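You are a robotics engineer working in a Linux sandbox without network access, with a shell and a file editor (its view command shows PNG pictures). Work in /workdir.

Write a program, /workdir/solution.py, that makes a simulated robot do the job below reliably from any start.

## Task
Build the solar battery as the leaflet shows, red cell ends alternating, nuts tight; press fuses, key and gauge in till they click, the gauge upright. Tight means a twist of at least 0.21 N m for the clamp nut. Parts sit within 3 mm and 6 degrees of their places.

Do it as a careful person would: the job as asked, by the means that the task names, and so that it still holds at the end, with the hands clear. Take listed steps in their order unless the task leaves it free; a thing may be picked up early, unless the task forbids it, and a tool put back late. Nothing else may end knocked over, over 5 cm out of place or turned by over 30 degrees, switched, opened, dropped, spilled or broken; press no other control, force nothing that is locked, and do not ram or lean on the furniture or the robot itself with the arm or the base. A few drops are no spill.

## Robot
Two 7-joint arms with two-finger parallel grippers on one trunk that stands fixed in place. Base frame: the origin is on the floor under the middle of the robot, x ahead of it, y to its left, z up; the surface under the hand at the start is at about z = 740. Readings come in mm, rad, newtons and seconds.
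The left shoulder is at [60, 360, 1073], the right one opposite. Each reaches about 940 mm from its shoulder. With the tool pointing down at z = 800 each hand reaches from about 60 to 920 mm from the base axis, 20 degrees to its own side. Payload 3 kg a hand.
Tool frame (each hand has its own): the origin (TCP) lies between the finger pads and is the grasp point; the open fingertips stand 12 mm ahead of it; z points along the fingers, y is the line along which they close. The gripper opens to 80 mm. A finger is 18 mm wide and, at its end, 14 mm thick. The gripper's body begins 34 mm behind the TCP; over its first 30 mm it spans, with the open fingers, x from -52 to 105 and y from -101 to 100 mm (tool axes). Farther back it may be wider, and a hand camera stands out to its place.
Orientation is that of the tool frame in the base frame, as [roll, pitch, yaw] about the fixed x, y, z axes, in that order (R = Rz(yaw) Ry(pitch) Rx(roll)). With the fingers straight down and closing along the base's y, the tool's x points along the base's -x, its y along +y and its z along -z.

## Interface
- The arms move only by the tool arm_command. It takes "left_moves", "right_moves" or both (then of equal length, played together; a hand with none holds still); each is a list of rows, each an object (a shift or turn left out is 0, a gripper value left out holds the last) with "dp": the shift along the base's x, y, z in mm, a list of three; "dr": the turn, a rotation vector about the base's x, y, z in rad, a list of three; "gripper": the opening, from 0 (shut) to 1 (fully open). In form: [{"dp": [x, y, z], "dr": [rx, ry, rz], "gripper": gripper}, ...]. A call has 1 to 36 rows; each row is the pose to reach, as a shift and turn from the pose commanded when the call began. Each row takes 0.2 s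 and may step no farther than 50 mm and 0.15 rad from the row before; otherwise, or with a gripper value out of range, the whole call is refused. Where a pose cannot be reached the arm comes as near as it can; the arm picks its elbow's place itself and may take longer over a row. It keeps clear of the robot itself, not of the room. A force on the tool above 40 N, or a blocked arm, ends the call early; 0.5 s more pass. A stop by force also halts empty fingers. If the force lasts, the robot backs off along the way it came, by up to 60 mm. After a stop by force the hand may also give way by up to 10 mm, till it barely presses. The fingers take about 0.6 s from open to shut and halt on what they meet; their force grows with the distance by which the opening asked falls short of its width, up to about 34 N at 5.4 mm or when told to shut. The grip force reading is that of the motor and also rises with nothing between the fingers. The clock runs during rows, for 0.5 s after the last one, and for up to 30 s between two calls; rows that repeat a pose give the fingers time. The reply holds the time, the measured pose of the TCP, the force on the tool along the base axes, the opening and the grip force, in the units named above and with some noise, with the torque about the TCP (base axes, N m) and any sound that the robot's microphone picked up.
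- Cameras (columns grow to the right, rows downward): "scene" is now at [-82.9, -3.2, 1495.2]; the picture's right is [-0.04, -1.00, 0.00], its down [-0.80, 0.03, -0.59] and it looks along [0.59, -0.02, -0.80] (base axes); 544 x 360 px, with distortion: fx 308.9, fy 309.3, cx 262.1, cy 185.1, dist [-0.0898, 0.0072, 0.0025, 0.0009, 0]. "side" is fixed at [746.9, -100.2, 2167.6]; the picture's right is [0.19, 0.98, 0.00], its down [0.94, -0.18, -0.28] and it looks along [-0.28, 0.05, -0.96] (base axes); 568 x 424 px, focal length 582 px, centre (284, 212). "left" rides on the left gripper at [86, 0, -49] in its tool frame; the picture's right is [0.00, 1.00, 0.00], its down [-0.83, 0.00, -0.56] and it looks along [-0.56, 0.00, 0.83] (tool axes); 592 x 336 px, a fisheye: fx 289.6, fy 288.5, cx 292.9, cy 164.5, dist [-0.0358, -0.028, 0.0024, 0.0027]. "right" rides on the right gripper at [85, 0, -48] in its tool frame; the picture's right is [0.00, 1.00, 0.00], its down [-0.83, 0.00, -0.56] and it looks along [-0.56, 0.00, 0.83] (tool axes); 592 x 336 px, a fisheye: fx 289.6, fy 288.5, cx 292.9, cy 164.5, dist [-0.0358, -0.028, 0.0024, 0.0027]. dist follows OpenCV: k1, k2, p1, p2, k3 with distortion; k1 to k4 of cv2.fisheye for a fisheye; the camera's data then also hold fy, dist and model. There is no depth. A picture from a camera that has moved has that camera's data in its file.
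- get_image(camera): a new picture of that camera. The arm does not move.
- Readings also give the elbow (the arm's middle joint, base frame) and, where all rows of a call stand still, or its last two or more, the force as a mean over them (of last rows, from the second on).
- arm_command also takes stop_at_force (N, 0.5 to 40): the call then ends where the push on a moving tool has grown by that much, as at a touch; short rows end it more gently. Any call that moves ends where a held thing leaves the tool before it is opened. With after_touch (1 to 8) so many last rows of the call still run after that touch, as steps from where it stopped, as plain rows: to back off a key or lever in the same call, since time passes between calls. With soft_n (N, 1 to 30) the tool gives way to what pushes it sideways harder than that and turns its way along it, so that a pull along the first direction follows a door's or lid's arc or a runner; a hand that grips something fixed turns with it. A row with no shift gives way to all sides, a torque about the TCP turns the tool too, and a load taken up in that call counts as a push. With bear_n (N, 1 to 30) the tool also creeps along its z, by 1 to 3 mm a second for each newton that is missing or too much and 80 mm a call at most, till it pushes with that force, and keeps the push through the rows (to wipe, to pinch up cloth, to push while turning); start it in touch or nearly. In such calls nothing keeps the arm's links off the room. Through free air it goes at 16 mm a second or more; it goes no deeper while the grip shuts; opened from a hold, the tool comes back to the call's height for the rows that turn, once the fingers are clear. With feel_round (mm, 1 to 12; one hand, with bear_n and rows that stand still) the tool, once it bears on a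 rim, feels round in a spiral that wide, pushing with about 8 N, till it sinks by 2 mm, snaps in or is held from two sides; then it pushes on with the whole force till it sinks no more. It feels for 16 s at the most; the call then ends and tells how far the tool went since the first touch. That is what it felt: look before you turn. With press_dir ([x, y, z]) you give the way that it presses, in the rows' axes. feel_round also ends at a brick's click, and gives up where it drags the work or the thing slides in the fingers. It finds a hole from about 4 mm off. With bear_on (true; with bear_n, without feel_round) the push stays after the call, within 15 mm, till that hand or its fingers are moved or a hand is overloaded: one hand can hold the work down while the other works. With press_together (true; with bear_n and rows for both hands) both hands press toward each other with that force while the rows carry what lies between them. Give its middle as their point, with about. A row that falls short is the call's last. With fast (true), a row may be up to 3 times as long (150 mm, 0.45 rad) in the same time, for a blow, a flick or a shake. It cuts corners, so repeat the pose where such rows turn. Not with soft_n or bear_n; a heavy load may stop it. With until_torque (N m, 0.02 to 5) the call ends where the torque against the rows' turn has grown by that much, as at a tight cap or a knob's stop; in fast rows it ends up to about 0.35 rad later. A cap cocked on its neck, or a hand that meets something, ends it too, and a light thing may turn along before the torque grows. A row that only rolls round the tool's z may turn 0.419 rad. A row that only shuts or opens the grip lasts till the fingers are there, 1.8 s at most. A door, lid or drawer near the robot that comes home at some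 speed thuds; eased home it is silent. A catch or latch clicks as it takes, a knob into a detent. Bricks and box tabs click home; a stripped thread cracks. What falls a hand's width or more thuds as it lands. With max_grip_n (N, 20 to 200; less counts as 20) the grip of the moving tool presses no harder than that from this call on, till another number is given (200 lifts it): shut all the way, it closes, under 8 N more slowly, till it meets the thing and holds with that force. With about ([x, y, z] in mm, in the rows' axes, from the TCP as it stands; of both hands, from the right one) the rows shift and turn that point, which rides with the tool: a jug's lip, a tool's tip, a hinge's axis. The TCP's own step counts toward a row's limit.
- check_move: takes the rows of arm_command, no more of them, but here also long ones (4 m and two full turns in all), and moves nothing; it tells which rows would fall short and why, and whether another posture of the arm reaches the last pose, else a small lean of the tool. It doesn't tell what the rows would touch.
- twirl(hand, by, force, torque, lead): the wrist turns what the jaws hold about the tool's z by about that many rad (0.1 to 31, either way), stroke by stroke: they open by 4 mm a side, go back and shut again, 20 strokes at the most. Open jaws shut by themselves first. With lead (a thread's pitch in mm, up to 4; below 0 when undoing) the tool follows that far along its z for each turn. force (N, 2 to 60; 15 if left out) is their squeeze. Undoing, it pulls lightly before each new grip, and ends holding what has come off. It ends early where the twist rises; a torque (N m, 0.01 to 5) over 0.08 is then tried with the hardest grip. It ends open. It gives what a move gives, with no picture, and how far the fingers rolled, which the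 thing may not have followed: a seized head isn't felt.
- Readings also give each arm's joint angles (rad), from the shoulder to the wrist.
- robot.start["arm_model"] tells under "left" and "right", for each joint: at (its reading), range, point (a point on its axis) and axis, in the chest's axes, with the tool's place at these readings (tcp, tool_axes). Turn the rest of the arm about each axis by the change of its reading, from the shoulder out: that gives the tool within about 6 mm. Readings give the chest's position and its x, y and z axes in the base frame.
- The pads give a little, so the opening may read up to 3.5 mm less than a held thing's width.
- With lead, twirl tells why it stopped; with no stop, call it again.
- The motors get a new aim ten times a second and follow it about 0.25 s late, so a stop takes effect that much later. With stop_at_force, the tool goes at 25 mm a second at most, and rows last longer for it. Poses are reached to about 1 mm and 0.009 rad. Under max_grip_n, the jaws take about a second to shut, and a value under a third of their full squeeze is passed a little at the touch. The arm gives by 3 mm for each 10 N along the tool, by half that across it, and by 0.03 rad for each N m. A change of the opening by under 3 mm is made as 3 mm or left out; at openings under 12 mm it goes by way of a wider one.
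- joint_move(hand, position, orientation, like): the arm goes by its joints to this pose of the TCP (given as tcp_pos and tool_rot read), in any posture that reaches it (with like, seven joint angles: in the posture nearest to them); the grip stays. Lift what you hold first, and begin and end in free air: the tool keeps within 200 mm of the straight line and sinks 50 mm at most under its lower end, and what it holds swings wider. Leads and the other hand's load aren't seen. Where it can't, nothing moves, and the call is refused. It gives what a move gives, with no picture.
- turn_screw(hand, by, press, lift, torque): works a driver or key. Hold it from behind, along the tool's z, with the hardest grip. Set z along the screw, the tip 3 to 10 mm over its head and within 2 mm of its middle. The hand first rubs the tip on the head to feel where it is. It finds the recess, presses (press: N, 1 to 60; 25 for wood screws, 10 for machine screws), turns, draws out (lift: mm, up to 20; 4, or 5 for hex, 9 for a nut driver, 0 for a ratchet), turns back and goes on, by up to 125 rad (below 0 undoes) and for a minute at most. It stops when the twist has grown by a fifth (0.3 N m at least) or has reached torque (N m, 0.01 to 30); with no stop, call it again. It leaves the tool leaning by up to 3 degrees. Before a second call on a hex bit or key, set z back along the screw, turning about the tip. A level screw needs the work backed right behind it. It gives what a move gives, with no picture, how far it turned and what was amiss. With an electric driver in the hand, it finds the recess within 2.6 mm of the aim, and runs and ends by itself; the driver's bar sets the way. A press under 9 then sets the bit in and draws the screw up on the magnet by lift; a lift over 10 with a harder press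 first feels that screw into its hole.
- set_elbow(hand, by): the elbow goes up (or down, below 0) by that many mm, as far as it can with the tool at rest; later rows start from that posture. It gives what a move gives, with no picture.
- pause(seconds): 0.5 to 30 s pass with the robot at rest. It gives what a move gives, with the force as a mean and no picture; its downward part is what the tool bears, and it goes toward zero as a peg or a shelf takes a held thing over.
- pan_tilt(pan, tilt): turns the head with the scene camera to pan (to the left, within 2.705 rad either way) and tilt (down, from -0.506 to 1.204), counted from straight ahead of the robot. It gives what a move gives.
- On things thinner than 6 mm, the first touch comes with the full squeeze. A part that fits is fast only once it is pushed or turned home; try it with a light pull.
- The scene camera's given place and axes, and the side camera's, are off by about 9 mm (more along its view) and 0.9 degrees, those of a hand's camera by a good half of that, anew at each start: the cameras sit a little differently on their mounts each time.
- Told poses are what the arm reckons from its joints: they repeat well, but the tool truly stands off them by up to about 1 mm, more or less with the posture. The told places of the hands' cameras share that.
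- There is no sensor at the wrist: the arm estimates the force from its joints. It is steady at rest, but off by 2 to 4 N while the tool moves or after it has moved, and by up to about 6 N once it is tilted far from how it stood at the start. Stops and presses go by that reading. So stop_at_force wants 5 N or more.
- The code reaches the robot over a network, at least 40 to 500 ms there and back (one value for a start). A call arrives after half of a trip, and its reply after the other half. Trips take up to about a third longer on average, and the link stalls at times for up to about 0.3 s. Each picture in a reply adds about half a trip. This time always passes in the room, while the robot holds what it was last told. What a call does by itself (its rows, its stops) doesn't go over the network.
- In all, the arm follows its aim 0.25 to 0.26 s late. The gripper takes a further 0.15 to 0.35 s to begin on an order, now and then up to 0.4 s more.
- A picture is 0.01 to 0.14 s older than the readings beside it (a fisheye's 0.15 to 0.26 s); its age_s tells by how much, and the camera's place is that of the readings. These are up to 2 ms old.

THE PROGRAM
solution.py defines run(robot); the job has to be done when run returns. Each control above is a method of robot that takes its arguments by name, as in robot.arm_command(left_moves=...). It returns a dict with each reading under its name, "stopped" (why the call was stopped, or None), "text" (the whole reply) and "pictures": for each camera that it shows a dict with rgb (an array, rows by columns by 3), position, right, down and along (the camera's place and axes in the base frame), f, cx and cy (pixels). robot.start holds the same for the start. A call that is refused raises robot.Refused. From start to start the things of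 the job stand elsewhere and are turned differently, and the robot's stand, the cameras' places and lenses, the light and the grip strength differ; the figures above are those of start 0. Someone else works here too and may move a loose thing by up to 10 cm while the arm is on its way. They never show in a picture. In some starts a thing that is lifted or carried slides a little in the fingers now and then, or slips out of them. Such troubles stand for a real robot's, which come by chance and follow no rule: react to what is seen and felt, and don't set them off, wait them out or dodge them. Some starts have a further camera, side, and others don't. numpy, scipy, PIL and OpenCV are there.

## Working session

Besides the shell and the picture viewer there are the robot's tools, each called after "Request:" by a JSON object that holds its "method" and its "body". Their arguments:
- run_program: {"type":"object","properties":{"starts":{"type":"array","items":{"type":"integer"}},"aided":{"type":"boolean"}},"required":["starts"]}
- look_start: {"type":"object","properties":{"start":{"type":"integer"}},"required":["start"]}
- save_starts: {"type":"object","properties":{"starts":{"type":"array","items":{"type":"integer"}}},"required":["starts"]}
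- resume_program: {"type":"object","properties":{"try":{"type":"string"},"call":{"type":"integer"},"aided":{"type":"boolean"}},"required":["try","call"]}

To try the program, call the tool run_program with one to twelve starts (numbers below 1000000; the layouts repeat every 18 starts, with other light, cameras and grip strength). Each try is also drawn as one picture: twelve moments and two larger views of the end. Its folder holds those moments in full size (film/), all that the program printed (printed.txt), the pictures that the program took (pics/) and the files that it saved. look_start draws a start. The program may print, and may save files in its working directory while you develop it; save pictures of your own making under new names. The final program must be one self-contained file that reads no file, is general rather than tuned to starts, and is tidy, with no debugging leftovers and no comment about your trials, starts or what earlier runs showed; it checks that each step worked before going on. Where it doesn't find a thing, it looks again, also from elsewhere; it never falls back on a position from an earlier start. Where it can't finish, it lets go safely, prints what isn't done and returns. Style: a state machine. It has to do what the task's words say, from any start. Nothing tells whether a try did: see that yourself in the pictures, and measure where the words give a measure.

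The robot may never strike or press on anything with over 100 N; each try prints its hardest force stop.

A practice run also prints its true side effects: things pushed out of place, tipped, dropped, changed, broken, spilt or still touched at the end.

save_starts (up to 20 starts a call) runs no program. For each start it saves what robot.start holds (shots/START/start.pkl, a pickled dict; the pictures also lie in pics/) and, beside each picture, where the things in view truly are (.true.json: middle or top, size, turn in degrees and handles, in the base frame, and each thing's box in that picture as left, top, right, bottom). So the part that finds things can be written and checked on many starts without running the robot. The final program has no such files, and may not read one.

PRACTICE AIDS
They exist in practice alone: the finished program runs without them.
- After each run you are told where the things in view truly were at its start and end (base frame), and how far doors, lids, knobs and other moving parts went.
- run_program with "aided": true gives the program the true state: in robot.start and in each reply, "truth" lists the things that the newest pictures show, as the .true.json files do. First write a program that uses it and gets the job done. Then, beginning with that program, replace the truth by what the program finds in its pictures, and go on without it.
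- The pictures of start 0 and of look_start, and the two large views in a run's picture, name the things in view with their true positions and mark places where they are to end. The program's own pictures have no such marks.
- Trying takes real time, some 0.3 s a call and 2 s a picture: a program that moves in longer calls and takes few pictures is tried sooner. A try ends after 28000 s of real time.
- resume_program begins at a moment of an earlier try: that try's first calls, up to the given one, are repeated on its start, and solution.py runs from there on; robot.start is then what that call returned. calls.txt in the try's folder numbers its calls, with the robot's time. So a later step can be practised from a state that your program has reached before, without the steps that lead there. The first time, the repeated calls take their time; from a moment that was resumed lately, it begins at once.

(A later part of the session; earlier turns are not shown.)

```bash
cd /workdir && cat src/j_job.py
```

```text
# ---------------------------------------------------------------- the job

SURVEY_SPOTS = [(-200, 400), (-40, 400), (130, 400), (130, 140), (-40, 140), (-200, 140)]
CASE_VIEWS = [(290, 0.9, 0.55), (290, 0.0, 0.7), (270, -1.2, 0.35), (250, -2.5, 0.2)]
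HEAD_TURNS = [(0.0, 0.9), (0.0, 1.1), (0.3, 0.9), (-0.3, 0.9), (0.0, 0.7)]
NEAR = Leeway((6, 6, 2), (0.01, 0.01, 0.15))
UNSTEADY = Leeway((4, 4, 4), (0.05, 0.05, 0.05))
SIGHTED = Leeway((4, 4, 2), (0.004, 0.004, 0.03))
MOST_TROUBLES, MOST_PLANS = 8, 20
ENDINGS = {"rest": "in place", "click": "in place and clicked", "screw": "in place and tight"}
SEATED_TWIST, LAST_TURN = 0.25, 0.26


class Job(Mover):
    """The state machine. Each state is a method that returns the next one.

    views are those of the work in hand. lost are the things that have to be looked for, as they were last known.
    case_checked tells whether the case has been looked for since a part was last taken up or let go.
    rounds counts how often each arm has looked over the table.
    """

    def __init__(self, robot):
        super().__init__(robot)
        self.steps, self.views, self.lost = leaflet_steps(), [], []
        self.step = self.steps[0]
        self.plan = self.on_table = None
        self.case_checked, self.rounds = False, Counter()

    def run(self, state):
        """Goes from state to state. Whatever fails in one, a move or a reckoning, leads to recovery."""
        while state:
            try:
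                state = state()
            except (Trouble, self.robot.Refused, ArithmeticError, LookupError, ValueError) as trouble:
                print(f"{self.step.shape.name}: {trouble}")
                self.step.troubles += 1
                beyond = self.step.troubles - MOST_TROUBLES
                state = self.recover if beyond < 3 else self.give_up if beyond == 3 else None
        left = [step.shape.name for step in self.steps if not step.part]
        print("not done: " + ", ".join(left) if left else "the battery is built")

    # ------------------------------------------------------------ knowing where things are

    def find_case(self):
        picture = self.robot.start["pictures"]["scene"]
        if self.step.troubles:
            for arm in self.arms:
                self.park(arm, 250)
            pan, tilt = HEAD_TURNS[(self.step.troubles - 1) % len(HEAD_TURNS)]
            self.robot.pan_tilt(pan=pan, tilt=tilt)
            picture = self.robot.get_image(camera="scene")["pictures"]["scene"]
        T = find_case(View(picture, Lens()))
        if T is None:
            raise Trouble("the case is not to be seen")
        self.case = Thing(CASE, pose([*T[:2, 3], TABLE_Z], rot(Z * heading(T))))
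        behind = Shape("room for the leaflet", [box(300, 600, (0, 4), "white")], step=10)
        self.things = [self.case, Thing(behind, self.case.T @ pose([225, 0, 130], LEAFLET.rests[0]))]
        return self.survey

    def look_over_table(self, arm):
        """Views of the table on the arm's side, from other sides each time."""
        yaws = np.roll([0, -0.5 * arm.side, 0.5 * arm.side], self.rounds[arm])
        self.rounds[arm] += 1
        views = [self.look_at(arm, apply(self.case.T, [x, arm.side * y, 0]), 300, yaws, (0.15, 0.35, 0.55, 0.75))
                 for x, y in SURVEY_SPOTS]
        return [view for view in views if view]

    def survey(self):
        views = []
        for arm in self.arms:
            own = self.look_over_table(arm)
            own += [self.look_at(arm, apply(self.case.T, [-40, 0, 35]), distance, arm.side * yaw * np.array([1, 0.8, 0.6]),
                                 (lean, lean + 0.2, lean - 0.2)) for distance, yaw, lean in CASE_VIEWS]
            own = [view for view in own if view]
            self.case.T = calibrate_on_case(arm.lens, own[-7:])
            views += own
        self.case.T = fit(CASE, shifted(self.case.T, Z * (TABLE_Z - self.case.T[2, 3])), views, STANDING, reaches=(3, 2, 1.5))
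        chart = Chart(views, [self.case, find_leaflet(views, self.case)])
        chart.find([PRESSURE_PLATE, FULL_RACK, BLOCK] + [CELL] * 4)
        chart.find([LINK] * 3 + [GAUGE, KEY, NUT, NUT, *FUSES.values()])
        chart.find(list(TERMINALS.values()))
        self.things, self.on_table = chart.things, chart.on_table & ~chart.clutter()
        for thing in list(self.things):
            if thing.shape is FULL_RACK:
                thing.shape = RACK
                self.things += [Thing(INSULATOR, thing.T @ pose([0, y, RACK_FLOOR])) for y in RACK_Y]
        self.discover(views)
        self.look_again(views, self.missing)
        return self.choose

    def look_again(self, views, is_amiss):
        for arm in self.arms:
            if is_amiss():
                views += self.look_over_table(arm)
                self.discover(views)

    def missing(self):
        wanted = Counter([RACK, BLOCK] + [step.shape for step in self.steps])
        return list((wanted - Counter(thing.shape for thing in self.things)).elements())

    def discover(self, views):
        """Adds the missing things that the views show, however they lie, and those that these have pushed away."""
        for _ in range(2):
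            wanted, step = self.missing(), self.step
            if not (views and wanted):
                break
            chart = Chart(views, self.things, self.on_table)
            chart.find([shape for shape in wanted if not shape.grips])
            guesses = [Thing(step.shape, self.case.T @ T, fitted=True) for T in step.outcomes()]
            chart.find_again([shape for shape in wanted if shape.grips], self.lost + guesses)
            pushed = [thing for thing in self.things if thing not in chart.things]
            self.things = [thing if thing in self.things else replace(thing, fitted=False) for thing in chart.things]
            self.lost = [thing for thing in self.lost + pushed if thing.shape in self.missing()]
            if not pushed:
                break
        for thing in (thing for thing in self.things if not thing.fixed):
            others = self.around(thing)
            thing.T = oriented(thing, best_views(views, apply(thing.T, thing.shape.high * Z), others, 4), others)

    def lose(self, thing):
        self.things.remove(thing)
        self.lost.append(thing)

    def look_round(self, spot, arm):
        """Views of a spot from three sides."""
        turn = (0.0, 0.5, -0.5)[self.step.troubles % 3]
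        views = [self.look_at(arm, spot, 270, yaw + turn + np.array([0, 0.4, -0.4]), (0.45, 0.25, 0.05))
                 for yaw in (-1.3, 0, 1.3)]
        return [view for view in views if view]

    def search(self):
        views = []
        for thing in self.lost:
            if thing in self.lost:
                level = level_at(thing.middle, self.around())
                spot = np.r_[thing.middle[:2], min(thing.middle[2], level + thing.shape.radius)]
                views += self.look_round(spot, min(self.arms, key=lambda arm: abs(length((spot - arm.pivots[0])[:2]) - 480)))
                if self.case_in_view(views)[1]:
                    self.refit_case(views)
                self.discover(views)
        self.look_again(views, lambda: self.lost or self.step.shape in self.missing())
        if self.step.shape in self.missing():
            raise Trouble("it is nowhere to be seen")
        self.lost = []
        return self.choose

    def refit_case(self, views):
        """Finds in the views where the case stands now. What is fitted to it has gone along."""
        fitted = [thing for thing in self.things if thing.fitted]
        loose, found = self.around(self.case, *fitted), []
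        for guess in [self.case, *Chart(views, loose, self.on_table).standing(CASE, 1)] if views else ():
            others = loose + [Thing(thing.shape, guess.T @ inv(self.case.T) @ thing.T) for thing in fitted]
            found.append(judged(CASE, fit(CASE, guess.T, views, STANDING, others), views, others))
        best = max(found, key=lambda case: case.quality, default=self.case)
        note("follow", pose_error(CASE, best.T, self.case.T), [round(case.quality, 2) for case in found])
        if best.quality > 0.5:
            move = best.T @ inv(self.case.T)
            for thing in [self.case, *fitted]:
                thing.T = move @ thing.T

    def follow_case(self):
        """Looks at the case and the step's place from farther off and from several sides."""
        arm, place = self.plan.holds[-1].arm, inv(self.case.T) @ self.plan.target
        views = self.look_round((self.case.middle + self.plan.target[:3, 3]) / 2, arm)
        self.refit_case(views)
        self.plan.target, self.views, self.case_checked = self.case.T @ place, self.views + views, True
        return self.carry if arm.held else self.check

    def sighted(self, part, leeway, least=0.5):
        """Fits the part to the views. Tells whether the newest ones bear it out."""
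        others, found = self.around(part), []
        for turn in (0, -0.16, 0.16):
            T = fit(part.shape, turned(part.T, Z * turn, part.middle), self.views, leeway, others, (6, 5, 4, 3, 2, 2, 1.5))
            found.append((judged(part.shape, T, self.views[-2:], others).quality - 0.2 * abs(turn), T))
        quality, T = max(found, key=lambda candidate: candidate[0])
        shown = len(edge_points(self.views[-1], part.shape, T, others)[0]) > 30
        if quality < least or (shown and judged(part.shape, T, self.views[-1:], others).quality < 0.7 * least):
            return False
        part.T = dial_upward(T, self.views, others) if part.shape is GAUGE and part in self.around() and part.upright else T
        return True

    def sight(self, arm, part, leeway, least=0.5):
        """Takes another view of a part before the hand goes on to it, and sees that its neighbours are where they were."""
        self.views.append(self.look(arm))
        gone = [] if self.step.troubles > 1 else [
            thing for thing in self.around(part) if not thing.fixed and length(thing.middle - arm.T[:3, 3]) < 280
            and is_gone(thing, self.views[-1], self.around(thing))]
        for thing in gone:
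            self.lose(thing)
        if gone or not self.sighted(part, leeway, least):
            raise Trouble(f"the {(gone or [part])[0].shape.name} is not where it was")

    def watch(self, arm):
        """Looks how the part sits in the hand. Returns the view."""
        part, view = arm.held, self.look(arm)
        if arm.has_lost():
            raise Trouble(f"the {part.shape.name} has slipped out of the hand")
        part.T = in_fingers(part, arm.T, view)
        arm.in_hand = inv(arm.T) @ part.T
        return view

    def case_in_view(self, views):
        """The case's pose as the views show it, and whether they fail to bear that out."""
        others = [thing for thing in self.things if thing is not self.case]
        frame = fit(CASE, self.case.T, views, SIGHTED, others, (5, 4, 3, 2, 2, 1.5))
        match, count = edge_match(CASE, frame, views, others)
        note("case", pose_error(CASE, frame, self.case.T)[:3], match, count)
        return frame, match < 0.36 and count > 120

    def seat(self):
        """The step's place, as the views show it."""
        frame = self.case_in_view(self.views)[0]
        seat = frame @ inv(self.case.T) @ self.plan.target
        if self.step.shape is LINK or self.step.shape in TERMINALS.values():
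            posts = []
            for cell in (thing for thing in self.things if thing.shape is CELL):
                if abs(apply(inv(self.case.T), cell.middle)[1] - self.step.place[1, 3]) < 33:
                    T = fit(CELL, frame @ inv(self.case.T) @ cell.T, self.views, Leeway((1, 1, 1), (0.01, 0.01, 0.02)),
                            [thing for thing in self.things if thing is not cell], (4, 3, 2, 2, 1.5))
                    both = apply(T, [(x, 0, WASHER_TOP) for x in (-POST_X, POST_X)])
                    posts.append(both[length(both - seat[:3, 3]).argmin()])
            seat = pose(np.mean(posts, 0), seat[:3, :3])
        return seat

    def at_place(self, shape, T):
        """Whether a thing of this shape and pose is the step's part, at or over its place."""
        return shape is self.step.shape and length((T - self.case.T @ self.step.place)[:2, 3]) < 4

    # ------------------------------------------------------------ taking a part

    def choose(self):
        todo = [step for step in self.steps if not step.part]
        if not todo or todo[0].troubles >= MOST_TROUBLES or todo[0].plans >= MOST_PLANS:
            return self.finish
        self.step, self.plan = todo[0], None
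        if self.lost or self.step.shape in self.missing():
            return self.search
        for part in (thing for thing in self.things if thing.shape.grips):
            part.T = shifted(part.T, Z * max(0.0, TABLE_Z - foot_of(part)))
        self.step.plans += 1
        cautions = range(min(2 * (self.step.bumps + self.step.troubles // 2), MOST_CAUTION), -1, -2)
        self.plan = next(filter(None, (next_plan(self.arms, self.things, self.step, self.case, self.on_table, caution)
                                       for caution in cautions)), None)
        if not self.plan:
            self.lose(next(thing for thing in self.things if thing.shape is self.step.shape and not thing.fitted))
            raise Trouble("no hand can take it to its place")
        return self.approach

    def widest(self, arm, T, width, least=LEAST_PLAY):
        """How far the fingers can open round the plan's part where it has this width."""
        plays = [play for play in (9, 6, 4) if self.room_for(arm, T, width + 2 * play, self.plan.part) >= 1]
        return min(width + 2 * max([least, *plays]), FULL_OPENING)

    def approach(self):
        part, hold = self.plan.part, self.plan.holds[0]
        planned, self.views = part.T, []
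        opening = self.widest(hold.arm, part.T @ hold.grip.T, hold.grip.width)
        if not self.go(hold.arm, [shifted(part.T @ hold.grip.T, Z * up) for up in (HOVER, 150, 190)], opening):
            raise Trouble(f"there is no way to the {part.shape.name}")
        self.sight(hold.arm, part, NEAR)
        part.T = oriented(part, self.views, self.around(part))
        off = pose_error(part.shape, part.T, planned)
        if length(off[:3]) > 6 or length(off[3:]) > 0.2:
            return self.choose
        return self.drag if self.plan.dragged else self.grasp

    def drag(self):
        part, hold = self.plan.part, self.plan.holds[0]
        arm, start = hold.arm, part.T @ hold.grip.T
        arm.line(shifted(start, Z * 20), hold.grip.width)
        if not arm.touch(shifted(start, -Z * 8), 6, 2) or arm.T[2, 3] > start[2, 3] + 6:
            raise Trouble(f"the fingertips did not come to bear on the {part.shape.name}")
        end = shifted(arm.T, (self.plan.target - part.T)[:3, 3] * [1, 1, 0])
        arm.play([arm.T] * 3 + between(arm.T, end, shift=8) + [end], bear_n=12, press_dir=[0, 0, -1])
        arm.line(shifted(arm.T, Z * 75), shift=20)
        part.T = self.plan.target
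        self.lose(part)
        return self.choose

    def close_in(self, hold, part, leeway, lowest):
        """Lets the open hand down round a part, looking at it on the way, and shuts the fingers."""
        arm, grip = hold.arm, hold.grip
        arm.line(shifted(part.T @ grip.T, Z * 40))
        self.sight(arm, part, leeway)
        goal = part.T @ grip.T
        goal[2, 3] = max(goal[2, 3], lowest)
        arm.line(shifted(goal, Z * 32))
        if arm.touch(goal, 8, 4.5):
            if arm.T[2, 3] > goal[2, 3] + 1.5:
                self.step.bumps += 1
                raise Trouble(f"the {arm.name} hand met something on its way to the {part.shape.name}")
            arm.line(shifted(goal, Z * 1.5))
        self.sight(arm, part, leeway, 0.3)
        arm.grip = grip
        arm.fingers(0)
        if arm.has_lost() or arm.opening > grip.width + 1.5:
            raise Trouble(f"the fingers did not close on the {part.shape.name}")
        arm.held, arm.in_hand = part, squared(inv(arm.T) @ part.T, grip)
        part.T, self.case_checked = arm.T @ arm.in_hand, False

    def grasp(self):
        part, hold = self.plan.part, self.plan.holds[0]
        level = max(TABLE_Z, foot_of(part))
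        self.close_in(hold, part, NEAR, (part.T @ hold.grip.T)[2, 3] + level - foot_of(part) - 0.5)
        if self.step.ending == "screw" and self.at_place(part.shape, part.T):
            return self.tighten
        self.watch(hold.arm)
        hold.arm.line(shifted(hold.arm.T, Z * HOVER), shift=25)
        return self.hand_over if len(self.plan.holds) > 1 else self.carry

    def hand_over(self):
        part, (first, second) = self.plan.part, self.plan.holds
        giver, taker, self.views = first.arm, second.arm, []
        if not self.go(giver, [self.plan.meeting @ inv(giver.in_hand)]):
            raise Trouble("there is no way to the meeting place")
        self.watch(giver)
        goal = part.T @ second.grip.T
        if not self.go(taker, [shifted(goal, Z * 90)], self.widest(taker, goal, second.grip.width, 5)):
            raise Trouble("there is no way to the meeting place")
        self.sight(taker, part, UNSTEADY)
        self.close_in(second, part, UNSTEADY, TABLE_Z)
        giver.let_go(first.grip.width + 10)
        giver.line(giver.T @ pose(-Z * 70), shift=20)
        self.watch(taker)
        self.park(giver, giver.side * self.case.T[1, 3] + 120)
        return self.carry

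    # ------------------------------------------------------------ setting it down

    def carry(self):
        arm, part = self.plan.holds[-1].arm, self.plan.part
        fitting = self.at_place(part.shape, self.plan.target)
        goal = shifted(self.plan.target @ inv(arm.in_hand), Z * self.step.entry * fitting)
        if not self.go(arm, [shifted(goal, Z * up) for up in (70, HOVER, 150)]):
            raise Trouble(f"there is no way to the place of the {part.shape.name}")
        self.views = [self.watch(arm)]
        if not fitting:
            return self.put_down
        in_doubt = self.step.troubles > 1 or self.case_in_view(self.views)[1]
        return self.follow_case if in_doubt and not self.case_checked else self.insert

    def put_down(self):
        arm, part = self.plan.holds[-1].arm, self.plan.part
        goal = self.plan.target @ inv(arm.in_hand)
        arm.line(shifted(goal, Z * 30), shift=25)
        if not arm.touch(shifted(goal, Z * 8), 6, 4.5):
            arm.touch(shifted(goal, -Z * 6), 6, 1.5)
        self.release(arm)
        part.T = shifted(self.plan.target, (part.T - self.plan.target)[:3, 3] * [1, 1, 0])
        if self.plan.holds[-1].grip.rough or self.step.troubles or not self.sighted(part, NEAR, 0.6):
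            self.lose(part)
        return self.choose

    def release(self, arm):
        """Lets go and rises, with a view from down there and one from above."""
        arm.held, self.case_checked = None, False
        arm.let_go(self.widest(arm, arm.T, arm.grip.width))
        self.views = [self.look(arm)]
        arm.line(shifted(arm.T, Z * 75), shift=20)
        self.views.append(self.look(arm))

    def insert(self):
        arm, step = self.plan.holds[-1].arm, self.step
        arm.line(shifted(self.seat() @ inv(arm.in_hand), Z * (step.entry + 18)), shift=25)
        self.views.append(self.watch(arm))
        goal, clicks = self.seat() @ inv(arm.in_hand), arm.clicks
        if clearance(goal, arm.opening, self.around()) < -2:
            raise Trouble("the hand has no room as the part sits in it now")

        def height():
            return arm.T[2, 3] - goal[2, 3]

        arm.line(shifted(goal, Z * (step.entry + 6)))
        arm.touch(shifted(goal, -Z * 8), 7, 2)
        note("sunk", arm.T[:3, 3] - goal[:3, 3], arm.force)
        # Where the pressure plate hangs on one rod alone, its middle is only half as high.
        rim = step.entry / 2 if step.shape is PRESSURE_PLATE else step.entry
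        if height() > rim - 4 and arm.clicks == clicks:
            arm.press(10, 3, feel_round=3 + min(step.troubles, 2))
            note("felt", arm.T[:3, 3] - goal[:3, 3], arm.force)
            if height() > rim - 3 and arm.clicks == clicks:
                raise Trouble("it does not go in")
        if step.ending == "screw":
            return self.tighten
        if step.ending == "click" or height() > 4:
            arm.press(28 if step.ending == "click" else 12)
            note("pressed", arm.T[:3, 3] - goal[:3, 3], arm.force)
        if step.ending == "click" and arm.clicks == clicks:
            raise Trouble("it does not click")
        in_doubt = step.ending == "rest" and height() > 4 or (step.shape is INSULATOR and arm.grip.width < 10)
        self.release(arm)
        return self.follow_case if in_doubt else self.check

    def tighten(self):
        """Runs the nut down till it has twice been felt to bear, and then gives it a last turn with the hardest grip."""
        arm, nut = self.plan.holds[-1].arm, self.plan.part
        centre = np.r_[arm.T[:2, 3], (self.plan.target @ inv(arm.in_hand))[2, 3] + 2.5]
        arm.held, nut.T, stops = None, self.plan.target, 0
        for _ in range(7):
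            stops += arm.twirl(22, SEATED_TWIST)
            note("twirl", stops, arm.T[:3, 3] - centre)
            arm.line(pose(centre, rot(Z * yaw_and_tilt(arm.unwound(LAST_TURN + 0.3))[0]) @ DOWN))
            if stops == 2:
                arm.wring(LAST_TURN)
                self.release(arm)
                return self.check
        raise Trouble("it does not come tight")

    def fault(self):
        """What the views show to be wrong with the part that was just fitted, or None."""
        shape, others, seat = self.step.shape, self.around(self.plan.part), self.seat()
        T = fit(shape, seat, self.views, Leeway((3, 3, 3), (0.05, 0.05, 0.05)), others)
        if shape is GAUGE:
            T = dial_upward(T, self.views, others)
        off, quality = pose_error(shape, T, seat), judged(shape, T, self.views, others).quality
        belied = any(covered > 1000 and good[0] < 0.45 * covered
                     for good, covered in (colour_match(shape, T, [view], others) for view in self.views if shape.radius > 40))
        note("check", off[:3], np.degrees(off[3:]).round(1), quality, "BELIED" * belied)
        least = 0.65 if shape is PRESSURE_PLATE else 0.42
        if belied or quality < least or np.any(np.abs(off) > [3.5, 3.5, 3.5, 0.11, 0.11, 0.09]):
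            return "it does not sit in its place"
        if shape is INSULATOR and any(juts_out(Thing(shape, T), view, others) > 0.2 for view in self.views[-3:]):
            return "it stands cocked in its slot"
        if shape.folds == 1 and judged(shape, T @ HALF_TURN, self.views, others).quality > quality:
            return "it is the wrong way round"
        return None

    def check(self):
        """A part that seems amiss gets a second look before it is taken out again."""
        if fault := self.fault():
            if not self.case_checked:
                return self.follow_case
            raise Trouble(fault)
        self.step.part = part = self.plan.part
        part.T, part.fitted = self.plan.target, True
        print(f"{part.shape.name}: {ENDINGS[self.step.ending]}")
        return self.choose

    # ------------------------------------------------------------ when something went wrong

    def recover(self):
        """Frees the hands. A part that is still held is put down, any other one is looked for."""
        plan, self.plan = self.plan, None
        if plan:
            self.step.setbacks.update(hold.grip for hold in plan.holds)
        for arm in self.arms:
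            if arm.grip and (not arm.held or arm.has_lost()):
                arm.let_go(max(arm.opening, arm.grip.width + 6))
        if plan and plan.part in self.around():
            self.lose(plan.part)
        for arm in sorted(self.arms, key=lambda arm: arm.T[2, 2]):
            self.draw_back(arm)
        for arm in self.arms:
            if arm.held:
                self.plan = Planner(self.arms, self.around(), Counter()).unload(arm, self.on_table, 2 * (self.step.troubles - 1))
                return self.carry
        return self.find_case if self.on_table is None else self.choose

    def draw_back(self, arm):
        """Takes the hand up out of tight places, or back if it lies level."""
        way = Z if arm.T[2, 2] < -0.7 else -arm.T[:3, 2]
        tight = self.room_for(arm, arm.T, arm.opening) < FAR
        goal = self.cruising(arm, shifted(arm.unwound(0.15), 70 * way * tight), 0)
        if not np.allclose(goal, arm.T):
            arm.line(goal, shift=20)

    def give_up(self):
        """Sets down what is still held right where the hand is."""
        for arm in self.arms:
            if arm.held:
                arm.touch(shifted(arm.T, Z * (TABLE_Z - 5 - foot_of(arm.held))), 6, 5)
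                arm.let_go(arm.grip.width + 8)
                arm.play(between(arm.T, shifted(arm.T, Z * 100), shift=20))
        return self.finish

    def finish(self):
        for arm in self.arms:
            self.park(arm, 100)


def squared(in_hand, grip):
    """A part's pose in the hand once the pads have turned it square and pushed it to the middle."""
    in_hand = turned(in_hand, swing(in_hand[:3, :3] @ grip.T[:3, 1], Y), apply(in_hand, grip.T[:3, 3]))
    return shifted(in_hand, -Y * apply(in_hand, grip.T[:3, 3])[1])


def run(robot):
    job = Job(robot)
    job.run(job.find_case)
```

```bash
cd /workdir && cat src/e_arm.py src/f_room.py src/h_motion.py src/c_hand.py
```

```text
# ---------------------------------------------------------------- an arm

ROW_SHIFT, ROW_TURN, MOST_ROWS = 45.0, 0.135, 36
WRIST_RADIUS, GIVE = 62.0, 0.33


def yaw_and_tilt(T):
    """A tool's orientation as a turn about the vertical from DOWN, followed by a tilt."""
    tilt = swing(-Z, T[:3, 2])
    return heading(rot(-tilt) @ T[:3, :3] @ DOWN), tilt


def between(A, B, winding=0, shift=ROW_SHIFT, turn=ROW_TURN):
    """Evenly spaced tool poses after A up to B; winding adds full turns about the vertical."""
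    (yaw_a, tilt_a), (yaw_b, tilt_b) = yaw_and_tilt(A), yaw_and_tilt(B)
    yaw, way = wrap(yaw_b - yaw_a) + 2 * PI * winding, B[:3, 3] - A[:3, 3]
    lean = max(length(tilt_a), length(tilt_b))
    swept = math.hypot(yaw, length(tilt_b - tilt_a)) * (1 + 0.25 * lean)
    n = max(1, math.ceil(length(way) / shift), math.ceil(swept / turn))
    return [pose(A[:3, 3] + way * t, rot(tilt_a + (tilt_b - tilt_a) * t) @ rot(Z * (yaw_a + yaw * t)) @ DOWN)
            for t in np.arange(1, n + 1) / n]


class Arm:
    def __init__(self, robot, name):
        self.robot, self.name, self.side = robot, name, 1 if name == "left" else -1
        model = robot.start["arm_model"][name]
        chest = pose(robot.start["chest position"], np.array(robot.start["chest axes"]).T)
        self.zero, self.limits = np.array(model["at"]), np.array(model["range"])
        self.pivots, self.axes = apply(chest, model["point"]), unit(model["axis"]) @ chest[:3, :3].T
        self.home = chest @ pose(model["tcp"], np.array(model["tool_axes"]).T)
        self.lens = Lens()
        self.held = self.grip = self.in_hand = None
        self.clicks = 0
        self.read(robot.start)
        ready = pose([460, 360 * self.side, 1075], DOWN)
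        course = self.course(self.joints, self.T, ready)
        self.ready = (course[1], ready) if course else (self.joints, self.T)

    def read(self, reply):
        own = {key[len(self.name) + 1:]: value for key, value in reply.items() if key.startswith(self.name + "_")}
        self.T = pose(own["tcp_pos"], Rotation.from_euler("xyz", own["tool_rot"]).as_matrix())
        self.joints, self.opening = np.array(own["joint angles"]), own["grip_width"]
        self.force, self.torque = np.array(own["contact_force"]), np.array(own["torque"])
        self.text = reply["text"]
        self.clicks += any(line.startswith("heard") and ("snap" in line or "click" in line) for line in self.text.split("\n"))
        if self.held:
            self.held.T = self.T @ self.in_hand

    def chain(self, joints):
        """The tool's pose at these joint angles, a point on each joint's axis, and the axes."""
        R, at, pivots, axes = np.eye(3), np.zeros(3), [], []
        for pivot, axis, turn in zip(self.pivots, self.axes, joints - self.zero):
            pivots.append(R @ pivot + at)
            axes.append(R @ axis)
            R = R @ rot(axis * turn)
            at = pivots[-1] - R @ pivot
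        return pose(at, R) @ self.home, np.array(pivots), np.array(axes)

    def wrist(self, joints):
        """The middles of balls that hold the wrist and the near half of the forearm, which bulges toward the other arm."""
        T, pivots, axes = self.chain(joints)
        crank = np.linspace(pivots[5], apply(T, -Z * 215), 3)
        forearm = np.linspace(pivots[5], (pivots[5] + pivots[3]) / 2, 5)
        return np.vstack([crank, forearm + 45 * axes[5], forearm - 45 * axes[5], forearm[:3] - 85 * self.side * axes[5]])

    def follow(self, joints, poses):
        """The joint angles after moving through the poses, or None if one is out of comfortable reach."""
        spare = np.array([0.15, 0.15, 0.15, 0.08, 0.15, 0.1, 0.25])
        low, high = np.minimum(self.limits[:, 0] + spare, joints), np.maximum(self.limits[:, 1] - spare, joints)
        low[3] = min(0.6, joints[3])
        for goal in poses:
            for _ in range(8):
                T, pivots, axes = self.chain(joints)
                error = np.r_[(goal[:3, 3] - T[:3, 3]) / 300, cv2.Rodrigues(goal[:3, :3] @ T[:3, :3].T)[0][:, 0]]
                if length(error) < 0.01:
                    break
                jacobian = np.hstack([np.cross(axes, T[:3, 3] - pivots) / 300, axes]).T
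                step = jacobian.T @ np.linalg.solve(jacobian @ jacobian.T + 0.002 * np.eye(6), error)
                joints = np.clip(joints + step, low, high)
            else:
                return None
        return joints

    def course(self, joints, A, B):
        """The winding by which the tool gets from A to B, and the joint angles there; None if there is no way."""
        turn = wrap(yaw_and_tilt(B)[0] - yaw_and_tilt(A)[0])
        for winding in (0, -int(np.sign(turn))):
            wrist = joints[6] + self.side * (turn + 2 * PI * winding)
            if self.limits[6, 0] - 1.5 < wrist < self.limits[6, 1] + 1.5:
                there = self.follow(joints, between(A, B, winding, 150, 0.5))
                if there is not None:
                    return winding, there
        return None

    def play(self, poses, opening=None, **options):
        """Moves through the poses. Returns why the robot stopped early, or None."""
        while poses:
            turns = np.cumsum([length(rotvec(b @ inv(a))) for a, b in zip([self.T] + poses, poses)])
            n = min(MOST_ROWS, int(np.searchsorted(turns, 3.0)))
            rows = [{"dp": (T[:3, 3] - self.T[:3, 3]).tolist(), "dr": rotvec(T @ inv(self.T)).tolist()} for T in poses[:n]]
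            if opening is not None:
                rows[0]["gripper"] = float(np.clip(opening / FULL_OPENING, 0, 1))
            reply = self.robot.arm_command(**{self.name + "_moves": rows}, **options)
            self.read(reply)
            if reply["stopped"] or "out of reach" in self.text:
                return reply["stopped"] or "out of reach"
            if "leant on" in self.text and rows[-1]["dp"][2] < -1:
                return "it leant on something"
            poses = poses[n:] and between(self.T, poses[n]) + poses[n + 1:]
        return None

    def travel(self, poses, opening=None):
        """Moves through free air and comes to rest."""
        stopped = self.play(poses + poses[-1:], opening)
        if stopped or length(self.T[:3, 3] - poses[-1][:3, 3]) > 12:
            raise Trouble(f"the {self.name} arm was stopped: {stopped or 'it fell short'}")

    def line(self, goal, opening=None, shift=ROW_SHIFT):
        self.travel(between(self.T, goal, shift=shift), opening)

    def usual_posture(self):
        """The joint angles that the planner expects at the tool's pose, if the arm has drifted away from them."""
        course = self.course(*self.ready, self.T)
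        return course[1] if course and np.abs(course[1] - self.joints).max() > 0.35 else None

    def take_posture(self, joints, T):
        """Goes by the joints to a pose, in the posture nearest to these angles, if the robot allows it."""
        orientation = Rotation.from_matrix(T[:3, :3]).as_euler("xyz")
        with suppress(self.robot.Refused):
            self.read(self.robot.joint_move(hand=self.name, position=T[:3, 3].tolist(),
                                            orientation=orientation.tolist(), like=joints.tolist()))

    def unwound(self, spare):
        """The tool's pose, rolled as far as it takes to have the last joint that far from its ends."""
        roll = np.clip(self.joints[6], self.limits[6, 0] + spare, self.limits[6, 1] - spare) - self.joints[6]
        return turned(self.T, self.chain(self.joints)[2][6] * roll, self.T[:3, 3])

    def fingers(self, opening):
        """Opens or shuts the fingers and waits for them."""
        self.play([self.T] * 3, opening)

    def let_go(self, opening):
        self.held = self.grip = None
        self.fingers(opening)

    def touch(self, goal, force, step):
        """Goes slowly to a goal, or till it touches something. Tells whether it did."""
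        return bool(self.play(between(self.T, goal, shift=step) + [goal], stop_at_force=force))

    def press(self, force, rows=6, **options):
        """Pushes straight down with a force, and eases off again."""
        self.play([self.T] * rows, bear_n=force, press_dir=[0, 0, -1], **options)
        self.play([shifted(self.T, Z * GIVE * max(0.0, self.force[2] - 2))] * 2)

    def twirl(self, by, torque):
        """Screws down what stands between the fingers. Tells whether the torque was reached."""
        reply = self.robot.twirl(hand=self.name, by=by, force=20, torque=torque, lead=PITCH)
        self.read(reply)
        return "torque asked" in (reply["stopped"] or "")

    def wring(self, by):
        """Grips as hard as it can and screws down by a further angle."""
        self.fingers(0)
        self.play([turned(self.T, -Z * turn, self.T[:3, 3]) for turn in [*fenced(0, by, 0.04), by]])

    def has_lost(self):
        """Whether the fingers have closed over the place of what they held."""
        return self.opening < (4 if self.grip.rough else self.grip.width - 5)


# ---------------------------------------------------------------- room to move

FAR = 20.0


def gap_to(thing, points, margins=0.0):
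    """How far the points stay from a thing beyond their margins, up to FAR."""
    local, shape = apply(inv(thing.T), points), thing.shape
    margins = np.broadcast_to(margins, len(points))
    near = np.all(np.abs(local - shape.middle) < shape.high - shape.middle + FAR + margins[:, None], 1)
    return (shape.distance(local[near]) - margins[near]).min(initial=FAR) if near.any() else FAR


def things_gap(a, b):
    if length(a.middle - b.middle) > a.shape.radius + b.shape.radius + FAR:
        return FAR
    return min(gap_to(q, apply(p.T, p.shape.hull)) for p, q in ((a, b), (b, a)))


def clearance(T, opening, things):
    """The spare room of a hand amid the things and over the table; below 0 the pose is too tight."""
    points = hand_points(T, opening)
    low, high = points.min(0) - FAR, points.max(0) + FAR
    least = min(FAR, (points[:, 2] - TABLE_Z - HAND_MARGINS).min() + 6) if low[2] + FAR > TABLE_Z + 0.5 else -FAR
    for thing in things:
        middle, radius = thing.middle, thing.shape.radius
        if least > -8 and np.all((middle + radius > low) & (middle - radius < high)):
            under = points[:, 2] < middle[2] + radius + FAR
            least = min(least, gap_to(thing, points[under], HAND_MARGINS[under]))
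    return least


def hands_clearance(A, opening_a, B, opening_b):
    """The spare room between two hands."""
    points, least = hand_points(A, opening_a), FAR
    for hull in HAND:
        local = apply(inv(hull.placed(B, opening_b)), points)
        near = length(local - hull.middle) < hull.radius + FAR
        least = (hull.distance(local[near]) - np.maximum(HAND_MARGINS[near], hull.margin)).min(initial=least)
    return least


def wrist_clearance(arm, joints, things):
    """The spare room of an arm's wrist and forearm."""
    points = arm.wrist(joints)
    return min([points[:, 2].min() - TABLE_Z - WRIST_RADIUS] + [gap_to(thing, points, WRIST_RADIUS) for thing in things])


def top_of(thing):
    return apply(thing.T, thing.shape.hull)[:, 2].max()


def foot_of(thing):
    return apply(thing.T, thing.shape.hull)[:, 2].min()


def level_at(points, things):
    """The height of whatever is under each of the points."""
    level = np.full(np.shape(points)[:-1], TABLE_Z)
    for thing in things:
        start, way = apply(inv(thing.T), np.multiply(points, [1, 1, 0]) + 2000 * Z), -thing.T[2, :3]
        for solid in thing.shape.solids:
            enter, leave = solid.span(start, way)
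            level = np.maximum(level, np.where(leave > enter, 2000 - enter, TABLE_Z))
    return level


# ---------------------------------------------------------------- moving and looking

CRUISE_Z = TABLE_Z + 180
ELBOW_ROOM, FARTHEST_ASIDE = 370.0, 760.0


def camera_pose(target, distance, yaw, lean):
    """The tool pose whose camera looks at the target, leaning that far from straight down."""
    axes = rot(Z * yaw) @ rot(Y * (CAMERA_PITCH - lean)) @ DOWN
    return pose(target - axes @ (distance * CAMERA_AXIS + CAMERA_PLACE), axes)


class Mover:
    """Both arms amid the known things."""

    def __init__(self, robot):
        self.robot = robot
        self.arms = [Arm(robot, "right"), Arm(robot, "left")]
        self.case, self.things = None, []

    def other(self, arm):
        return self.arms[arm is self.arms[0]]

    def around(self, *excepted):
        """The things that stand somewhere, but for these."""
        held = [arm.held for arm in self.arms]
        return [thing for thing in self.things if thing not in excepted and thing not in held]

    def room_for(self, arm, T, opening, *excepted):
        """The spare room of the hand, with what it holds, at a pose."""
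        things, other = self.around(*excepted), self.other(arm)
        least = clearance(T, opening, things)
        if arm.held:
            carried = Thing(arm.held.shape, T @ arm.in_hand)
            least = min([least] + [things_gap(carried, thing) for thing in things])
        if length(T[:3, 3] - other.T[:3, 3]) < 550:
            least = min(least, hands_clearance(T, opening, other.T, other.opening))
        return least

    def admits(self, arm, T, opening):
        return stretch(arm, T) < 20 and self.room_for(arm, T, opening) >= 0

    def cruising(self, arm, T, extra):
        """The pose raised, if need be, till the hand and what it holds pass over all but the leaflet."""
        low = hand_points(T, arm.opening)[:, 2].min()
        if arm.held:
            low = min(low, foot_of(Thing(arm.held.shape, T @ arm.in_hand)))
        return shifted(T, Z * max(0.0, CRUISE_Z + extra - low))

    def ways(self, arm, goal):
        """Lists of stops on the way to the goal, the safest first."""
        for extra in (0, 50, 120):
            over_here, over_there = self.cruising(arm, arm.T, extra), self.cruising(arm, goal, extra)
            yield [over_here, over_there, goal]
            yield [over_here, shifted(over_here, -X * (70 + extra)), shifted(over_there, -X * (70 + extra)), over_there, goal]
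            level = pose([450, (arm.T[1, 3] + goal[1, 3]) / 2, max(1000, over_here[2, 3], over_there[2, 3])], DOWN)
            yield [over_here, level, over_there, goal]
        yield from ([over_there, goal], [over_here, goal], [level, over_there, goal], [over_here, level, goal], [level, goal])

    def route(self, arm, goal, opening):
        """The poses up, across and down to the goal; None if no way is clear and in reach."""
        needed = min(12, self.room_for(arm, arm.T, arm.opening), self.room_for(arm, goal, opening)) - 2
        for stops in self.ways(arm, goal) if self.admits(arm, goal, opening) else ():
            poses, joints, at = [], arm.joints, arm.T
            for stop in stops:
                course = arm.course(joints, at, stop)
                if course is None:
                    break
                if not np.allclose(stop, at):
                    poses += between(at, stop, course[0])
                    if stop is not goal and length(stop[:3, 3] - at[:3, 3]) > 60:
                        poses.append(stop)
                joints, at = course[1], stop
            else:
                if wrist_clearance(arm, joints, self.around()) >= 0 and all(
                        self.room_for(arm, T, opening if T[2, 3] > arm.T[2, 3] else arm.opening) >= needed for T in poses):
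                    return poses or [goal]
        return None

    def reach(self, arm, goals, opening=None):
        """Goes to the first of the goals to which there is a way, if need be from the ready posture. Tells whether it did."""
        width = arm.opening if opening is None else opening
        for afresh in (False, True):
            if afresh:
                goals = [goal for goal in goals if self.admits(arm, goal, width) and arm.course(*arm.ready, goal)]
                if goals:
                    self.get_ready(arm)
            if poses := next(filter(None, (self.route(arm, goal, width) for goal in goals)), None):
                arm.travel(poses, opening)
                return True
        return False

    def get_ready(self, arm):
        """Brings the arm to the pose and posture from which the planner reckons."""
        joints, T = arm.ready
        arm.travel(self.route(arm, T, arm.opening) or between(arm.T, self.cruising(arm, arm.T, 130)))
        if np.abs(joints - arm.joints).max() > 0.3:
            arm.take_posture(joints, T)

    def go(self, arm, goals, opening=None):
        """Like reach, once the other arm is out of the way."""
        other = self.other(arm)
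        farthest = max(other.side * T[1, 3] for T in (arm.T, goals[0]))
        if not other.held and other.side * other.T[1, 3] < min(farthest + ELBOW_ROOM, FARTHEST_ASIDE) - 5:
            self.park(other, max(farthest, other.side * self.case.T[1, 3] + 120))
        self.straighten(arm)
        return self.reach(arm, goals, opening)

    def straighten(self, arm):
        """The elbow creeps round as the arm works; this brings it back, with the empty hand well clear of all."""
        if not arm.held and arm.usual_posture() is not None:
            high = self.cruising(arm, arm.T, 50)
            if self.room_for(arm, high, arm.opening) >= FAR and arm.follow(arm.joints, [high]) is not None:
                arm.line(high)
                if (joints := arm.usual_posture()) is not None:
                    arm.take_posture(joints, arm.T)

    def park(self, arm, farthest):
        """Takes the arm aside, so that the other one can come that far over to its side."""
        aside = arm.side * np.clip(farthest + ELBOW_ROOM, 330, FARTHEST_ASIDE)
        places = itertools.product((420, 520), (1080, 1000), (0, -0.8 * arm.side))
        if not self.reach(arm, [pose([x, aside, z], rot(Z * yaw) @ DOWN) for x, z, yaw in places]):
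            raise Trouble(f"the {arm.name} arm finds no way aside")
        self.straighten(arm)

    def look(self, arm):
        """A view from the hand's camera. Its place is reckoned from the tool's, so that the two agree."""
        picture = self.robot.get_image(camera=arm.name)["pictures"][arm.name]
        return View(dict(picture, position=apply(arm.T, CAMERA_PLACE)), arm.lens, [(a.T, a.opening) for a in self.arms])

    def look_at(self, arm, target, distance, yaws, leans):
        """A view of the target from the first pose that can be had, or None."""
        goals = [camera_pose(target, distance, yaw, lean) for yaw in yaws for lean in leans]
        return self.look(arm) if self.go(arm, goals) else None


# ---------------------------------------------------------------- the hand's own shape, in its tool frame

CAMERA_PLACE, CAMERA_PITCH = np.array([86.0, 0.0, -49.0]), 0.597
CAMERA_AXIS = np.array([-math.sin(CAMERA_PITCH), 0.0, math.cos(CAMERA_PITCH)])
FINGERTIP, FULL_OPENING = 12.0, 80.0
FINGER_MARGIN, BODY_MARGIN = 1.0, 5.0


class Hull:
    """A convex piece of the hand, given by cross sections (z, x from, x to, y from, y to) from the front back.

    side tells which finger it moves with, 0 for none.
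    """

    def __init__(self, *sections, side=0):
        self.side, self.margin = side, FINGER_MARGIN if side else BODY_MARGIN
        corners = np.array([(x, y, z) for z, x0, x1, y0, y1 in sections for x in (x0, x1) for y in (y0, y1)], float)
        self.planes = np.unique(ConvexHull(corners).equations.round(5), axis=0)
        self.middle = (corners.min(0) + corners.max(0)) / 2
        self.radius = length(corners - self.middle).max()
        step = 3.5 if side else 9
        rings = [ring for a, b in zip(sections, sections[1:])
                 for ring in np.linspace(a, b, math.ceil(np.abs(np.subtract(a, b)).max() / step) + 1)]
        points = np.unique(np.vstack([lattice(fenced(*sorted(r[1:3]), step), fenced(*sorted(r[3:]), step), r[:1])
                                      for r in rings]), axis=0)
        self.skin = points[self.distance(points) > -2]

    def distance(self, points):
        return (points @ self.planes[:, :3].T + self.planes[:, 3]).max(-1)

    def hides(self, points, eye, margin):
        height = self.planes[:, :3] @ eye + self.planes[:, 3] - margin
        slope = (points - eye) @ self.planes[:, :3].T
        t = -height / np.where(np.abs(slope) < 1e-9, 1e-9, slope)
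        enter, leave = np.where(slope < 0, t, 0).max(1), np.where(slope >= 0, t, 1).min(1)
        return enter < np.minimum(leave, 1)

    def placed(self, T, opening):
        return T @ pose(Y * self.side * opening / 2)


FINGERS = [Hull(*[(z, -x, x, side * y0, side * y1) for z, x, y0, y1 in piece], side=side) for side in (-1, 1) for piece in (
    [(FINGERTIP, 9, 0, 14), (-6, 9.5, 0, 14)],
    [(-6, 9.5, 6, 14), (-23, 10.5, 11, 24.5), (-34, 10.5, 11, 24.5)])]
PALM = Hull((-33, -11, 11, -91, 91), (-48, -15, 15, -102, 102), (-72, -21, 21, -104, 104), (-140, -24, 24, -92, 92))
HAND = [*FINGERS, PALM,
        Hull((-41, -53, -28, -18, 18), (-86, -53, -28, -18, 18)),
        Hull((-44, 86, 95, -14, 14), (-59, 69, 106, -14, 14), (-76, 72, 90, -14, 14)),
        Hull((-60, 68, 80, -6, 6), (-82, 20, 74, -6, 6), (-94, 20, 34, -6, 6)),
        Hull((-76, -32, 32, -32, 32), (-100, -44, 44, -44, 44), (-200, -46, 46, -46, 46))]
HAND_SKIN = np.vstack([hull.skin for hull in HAND])
HAND_SIDES, HAND_MARGINS = np.vstack([np.tile([hull.side, hull.margin], (len(hull.skin), 1)) for hull in HAND]).T


def hand_points(T, opening):
    return apply(T, HAND_SKIN + np.outer(HAND_SIDES, Y) * opening / 2)
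```

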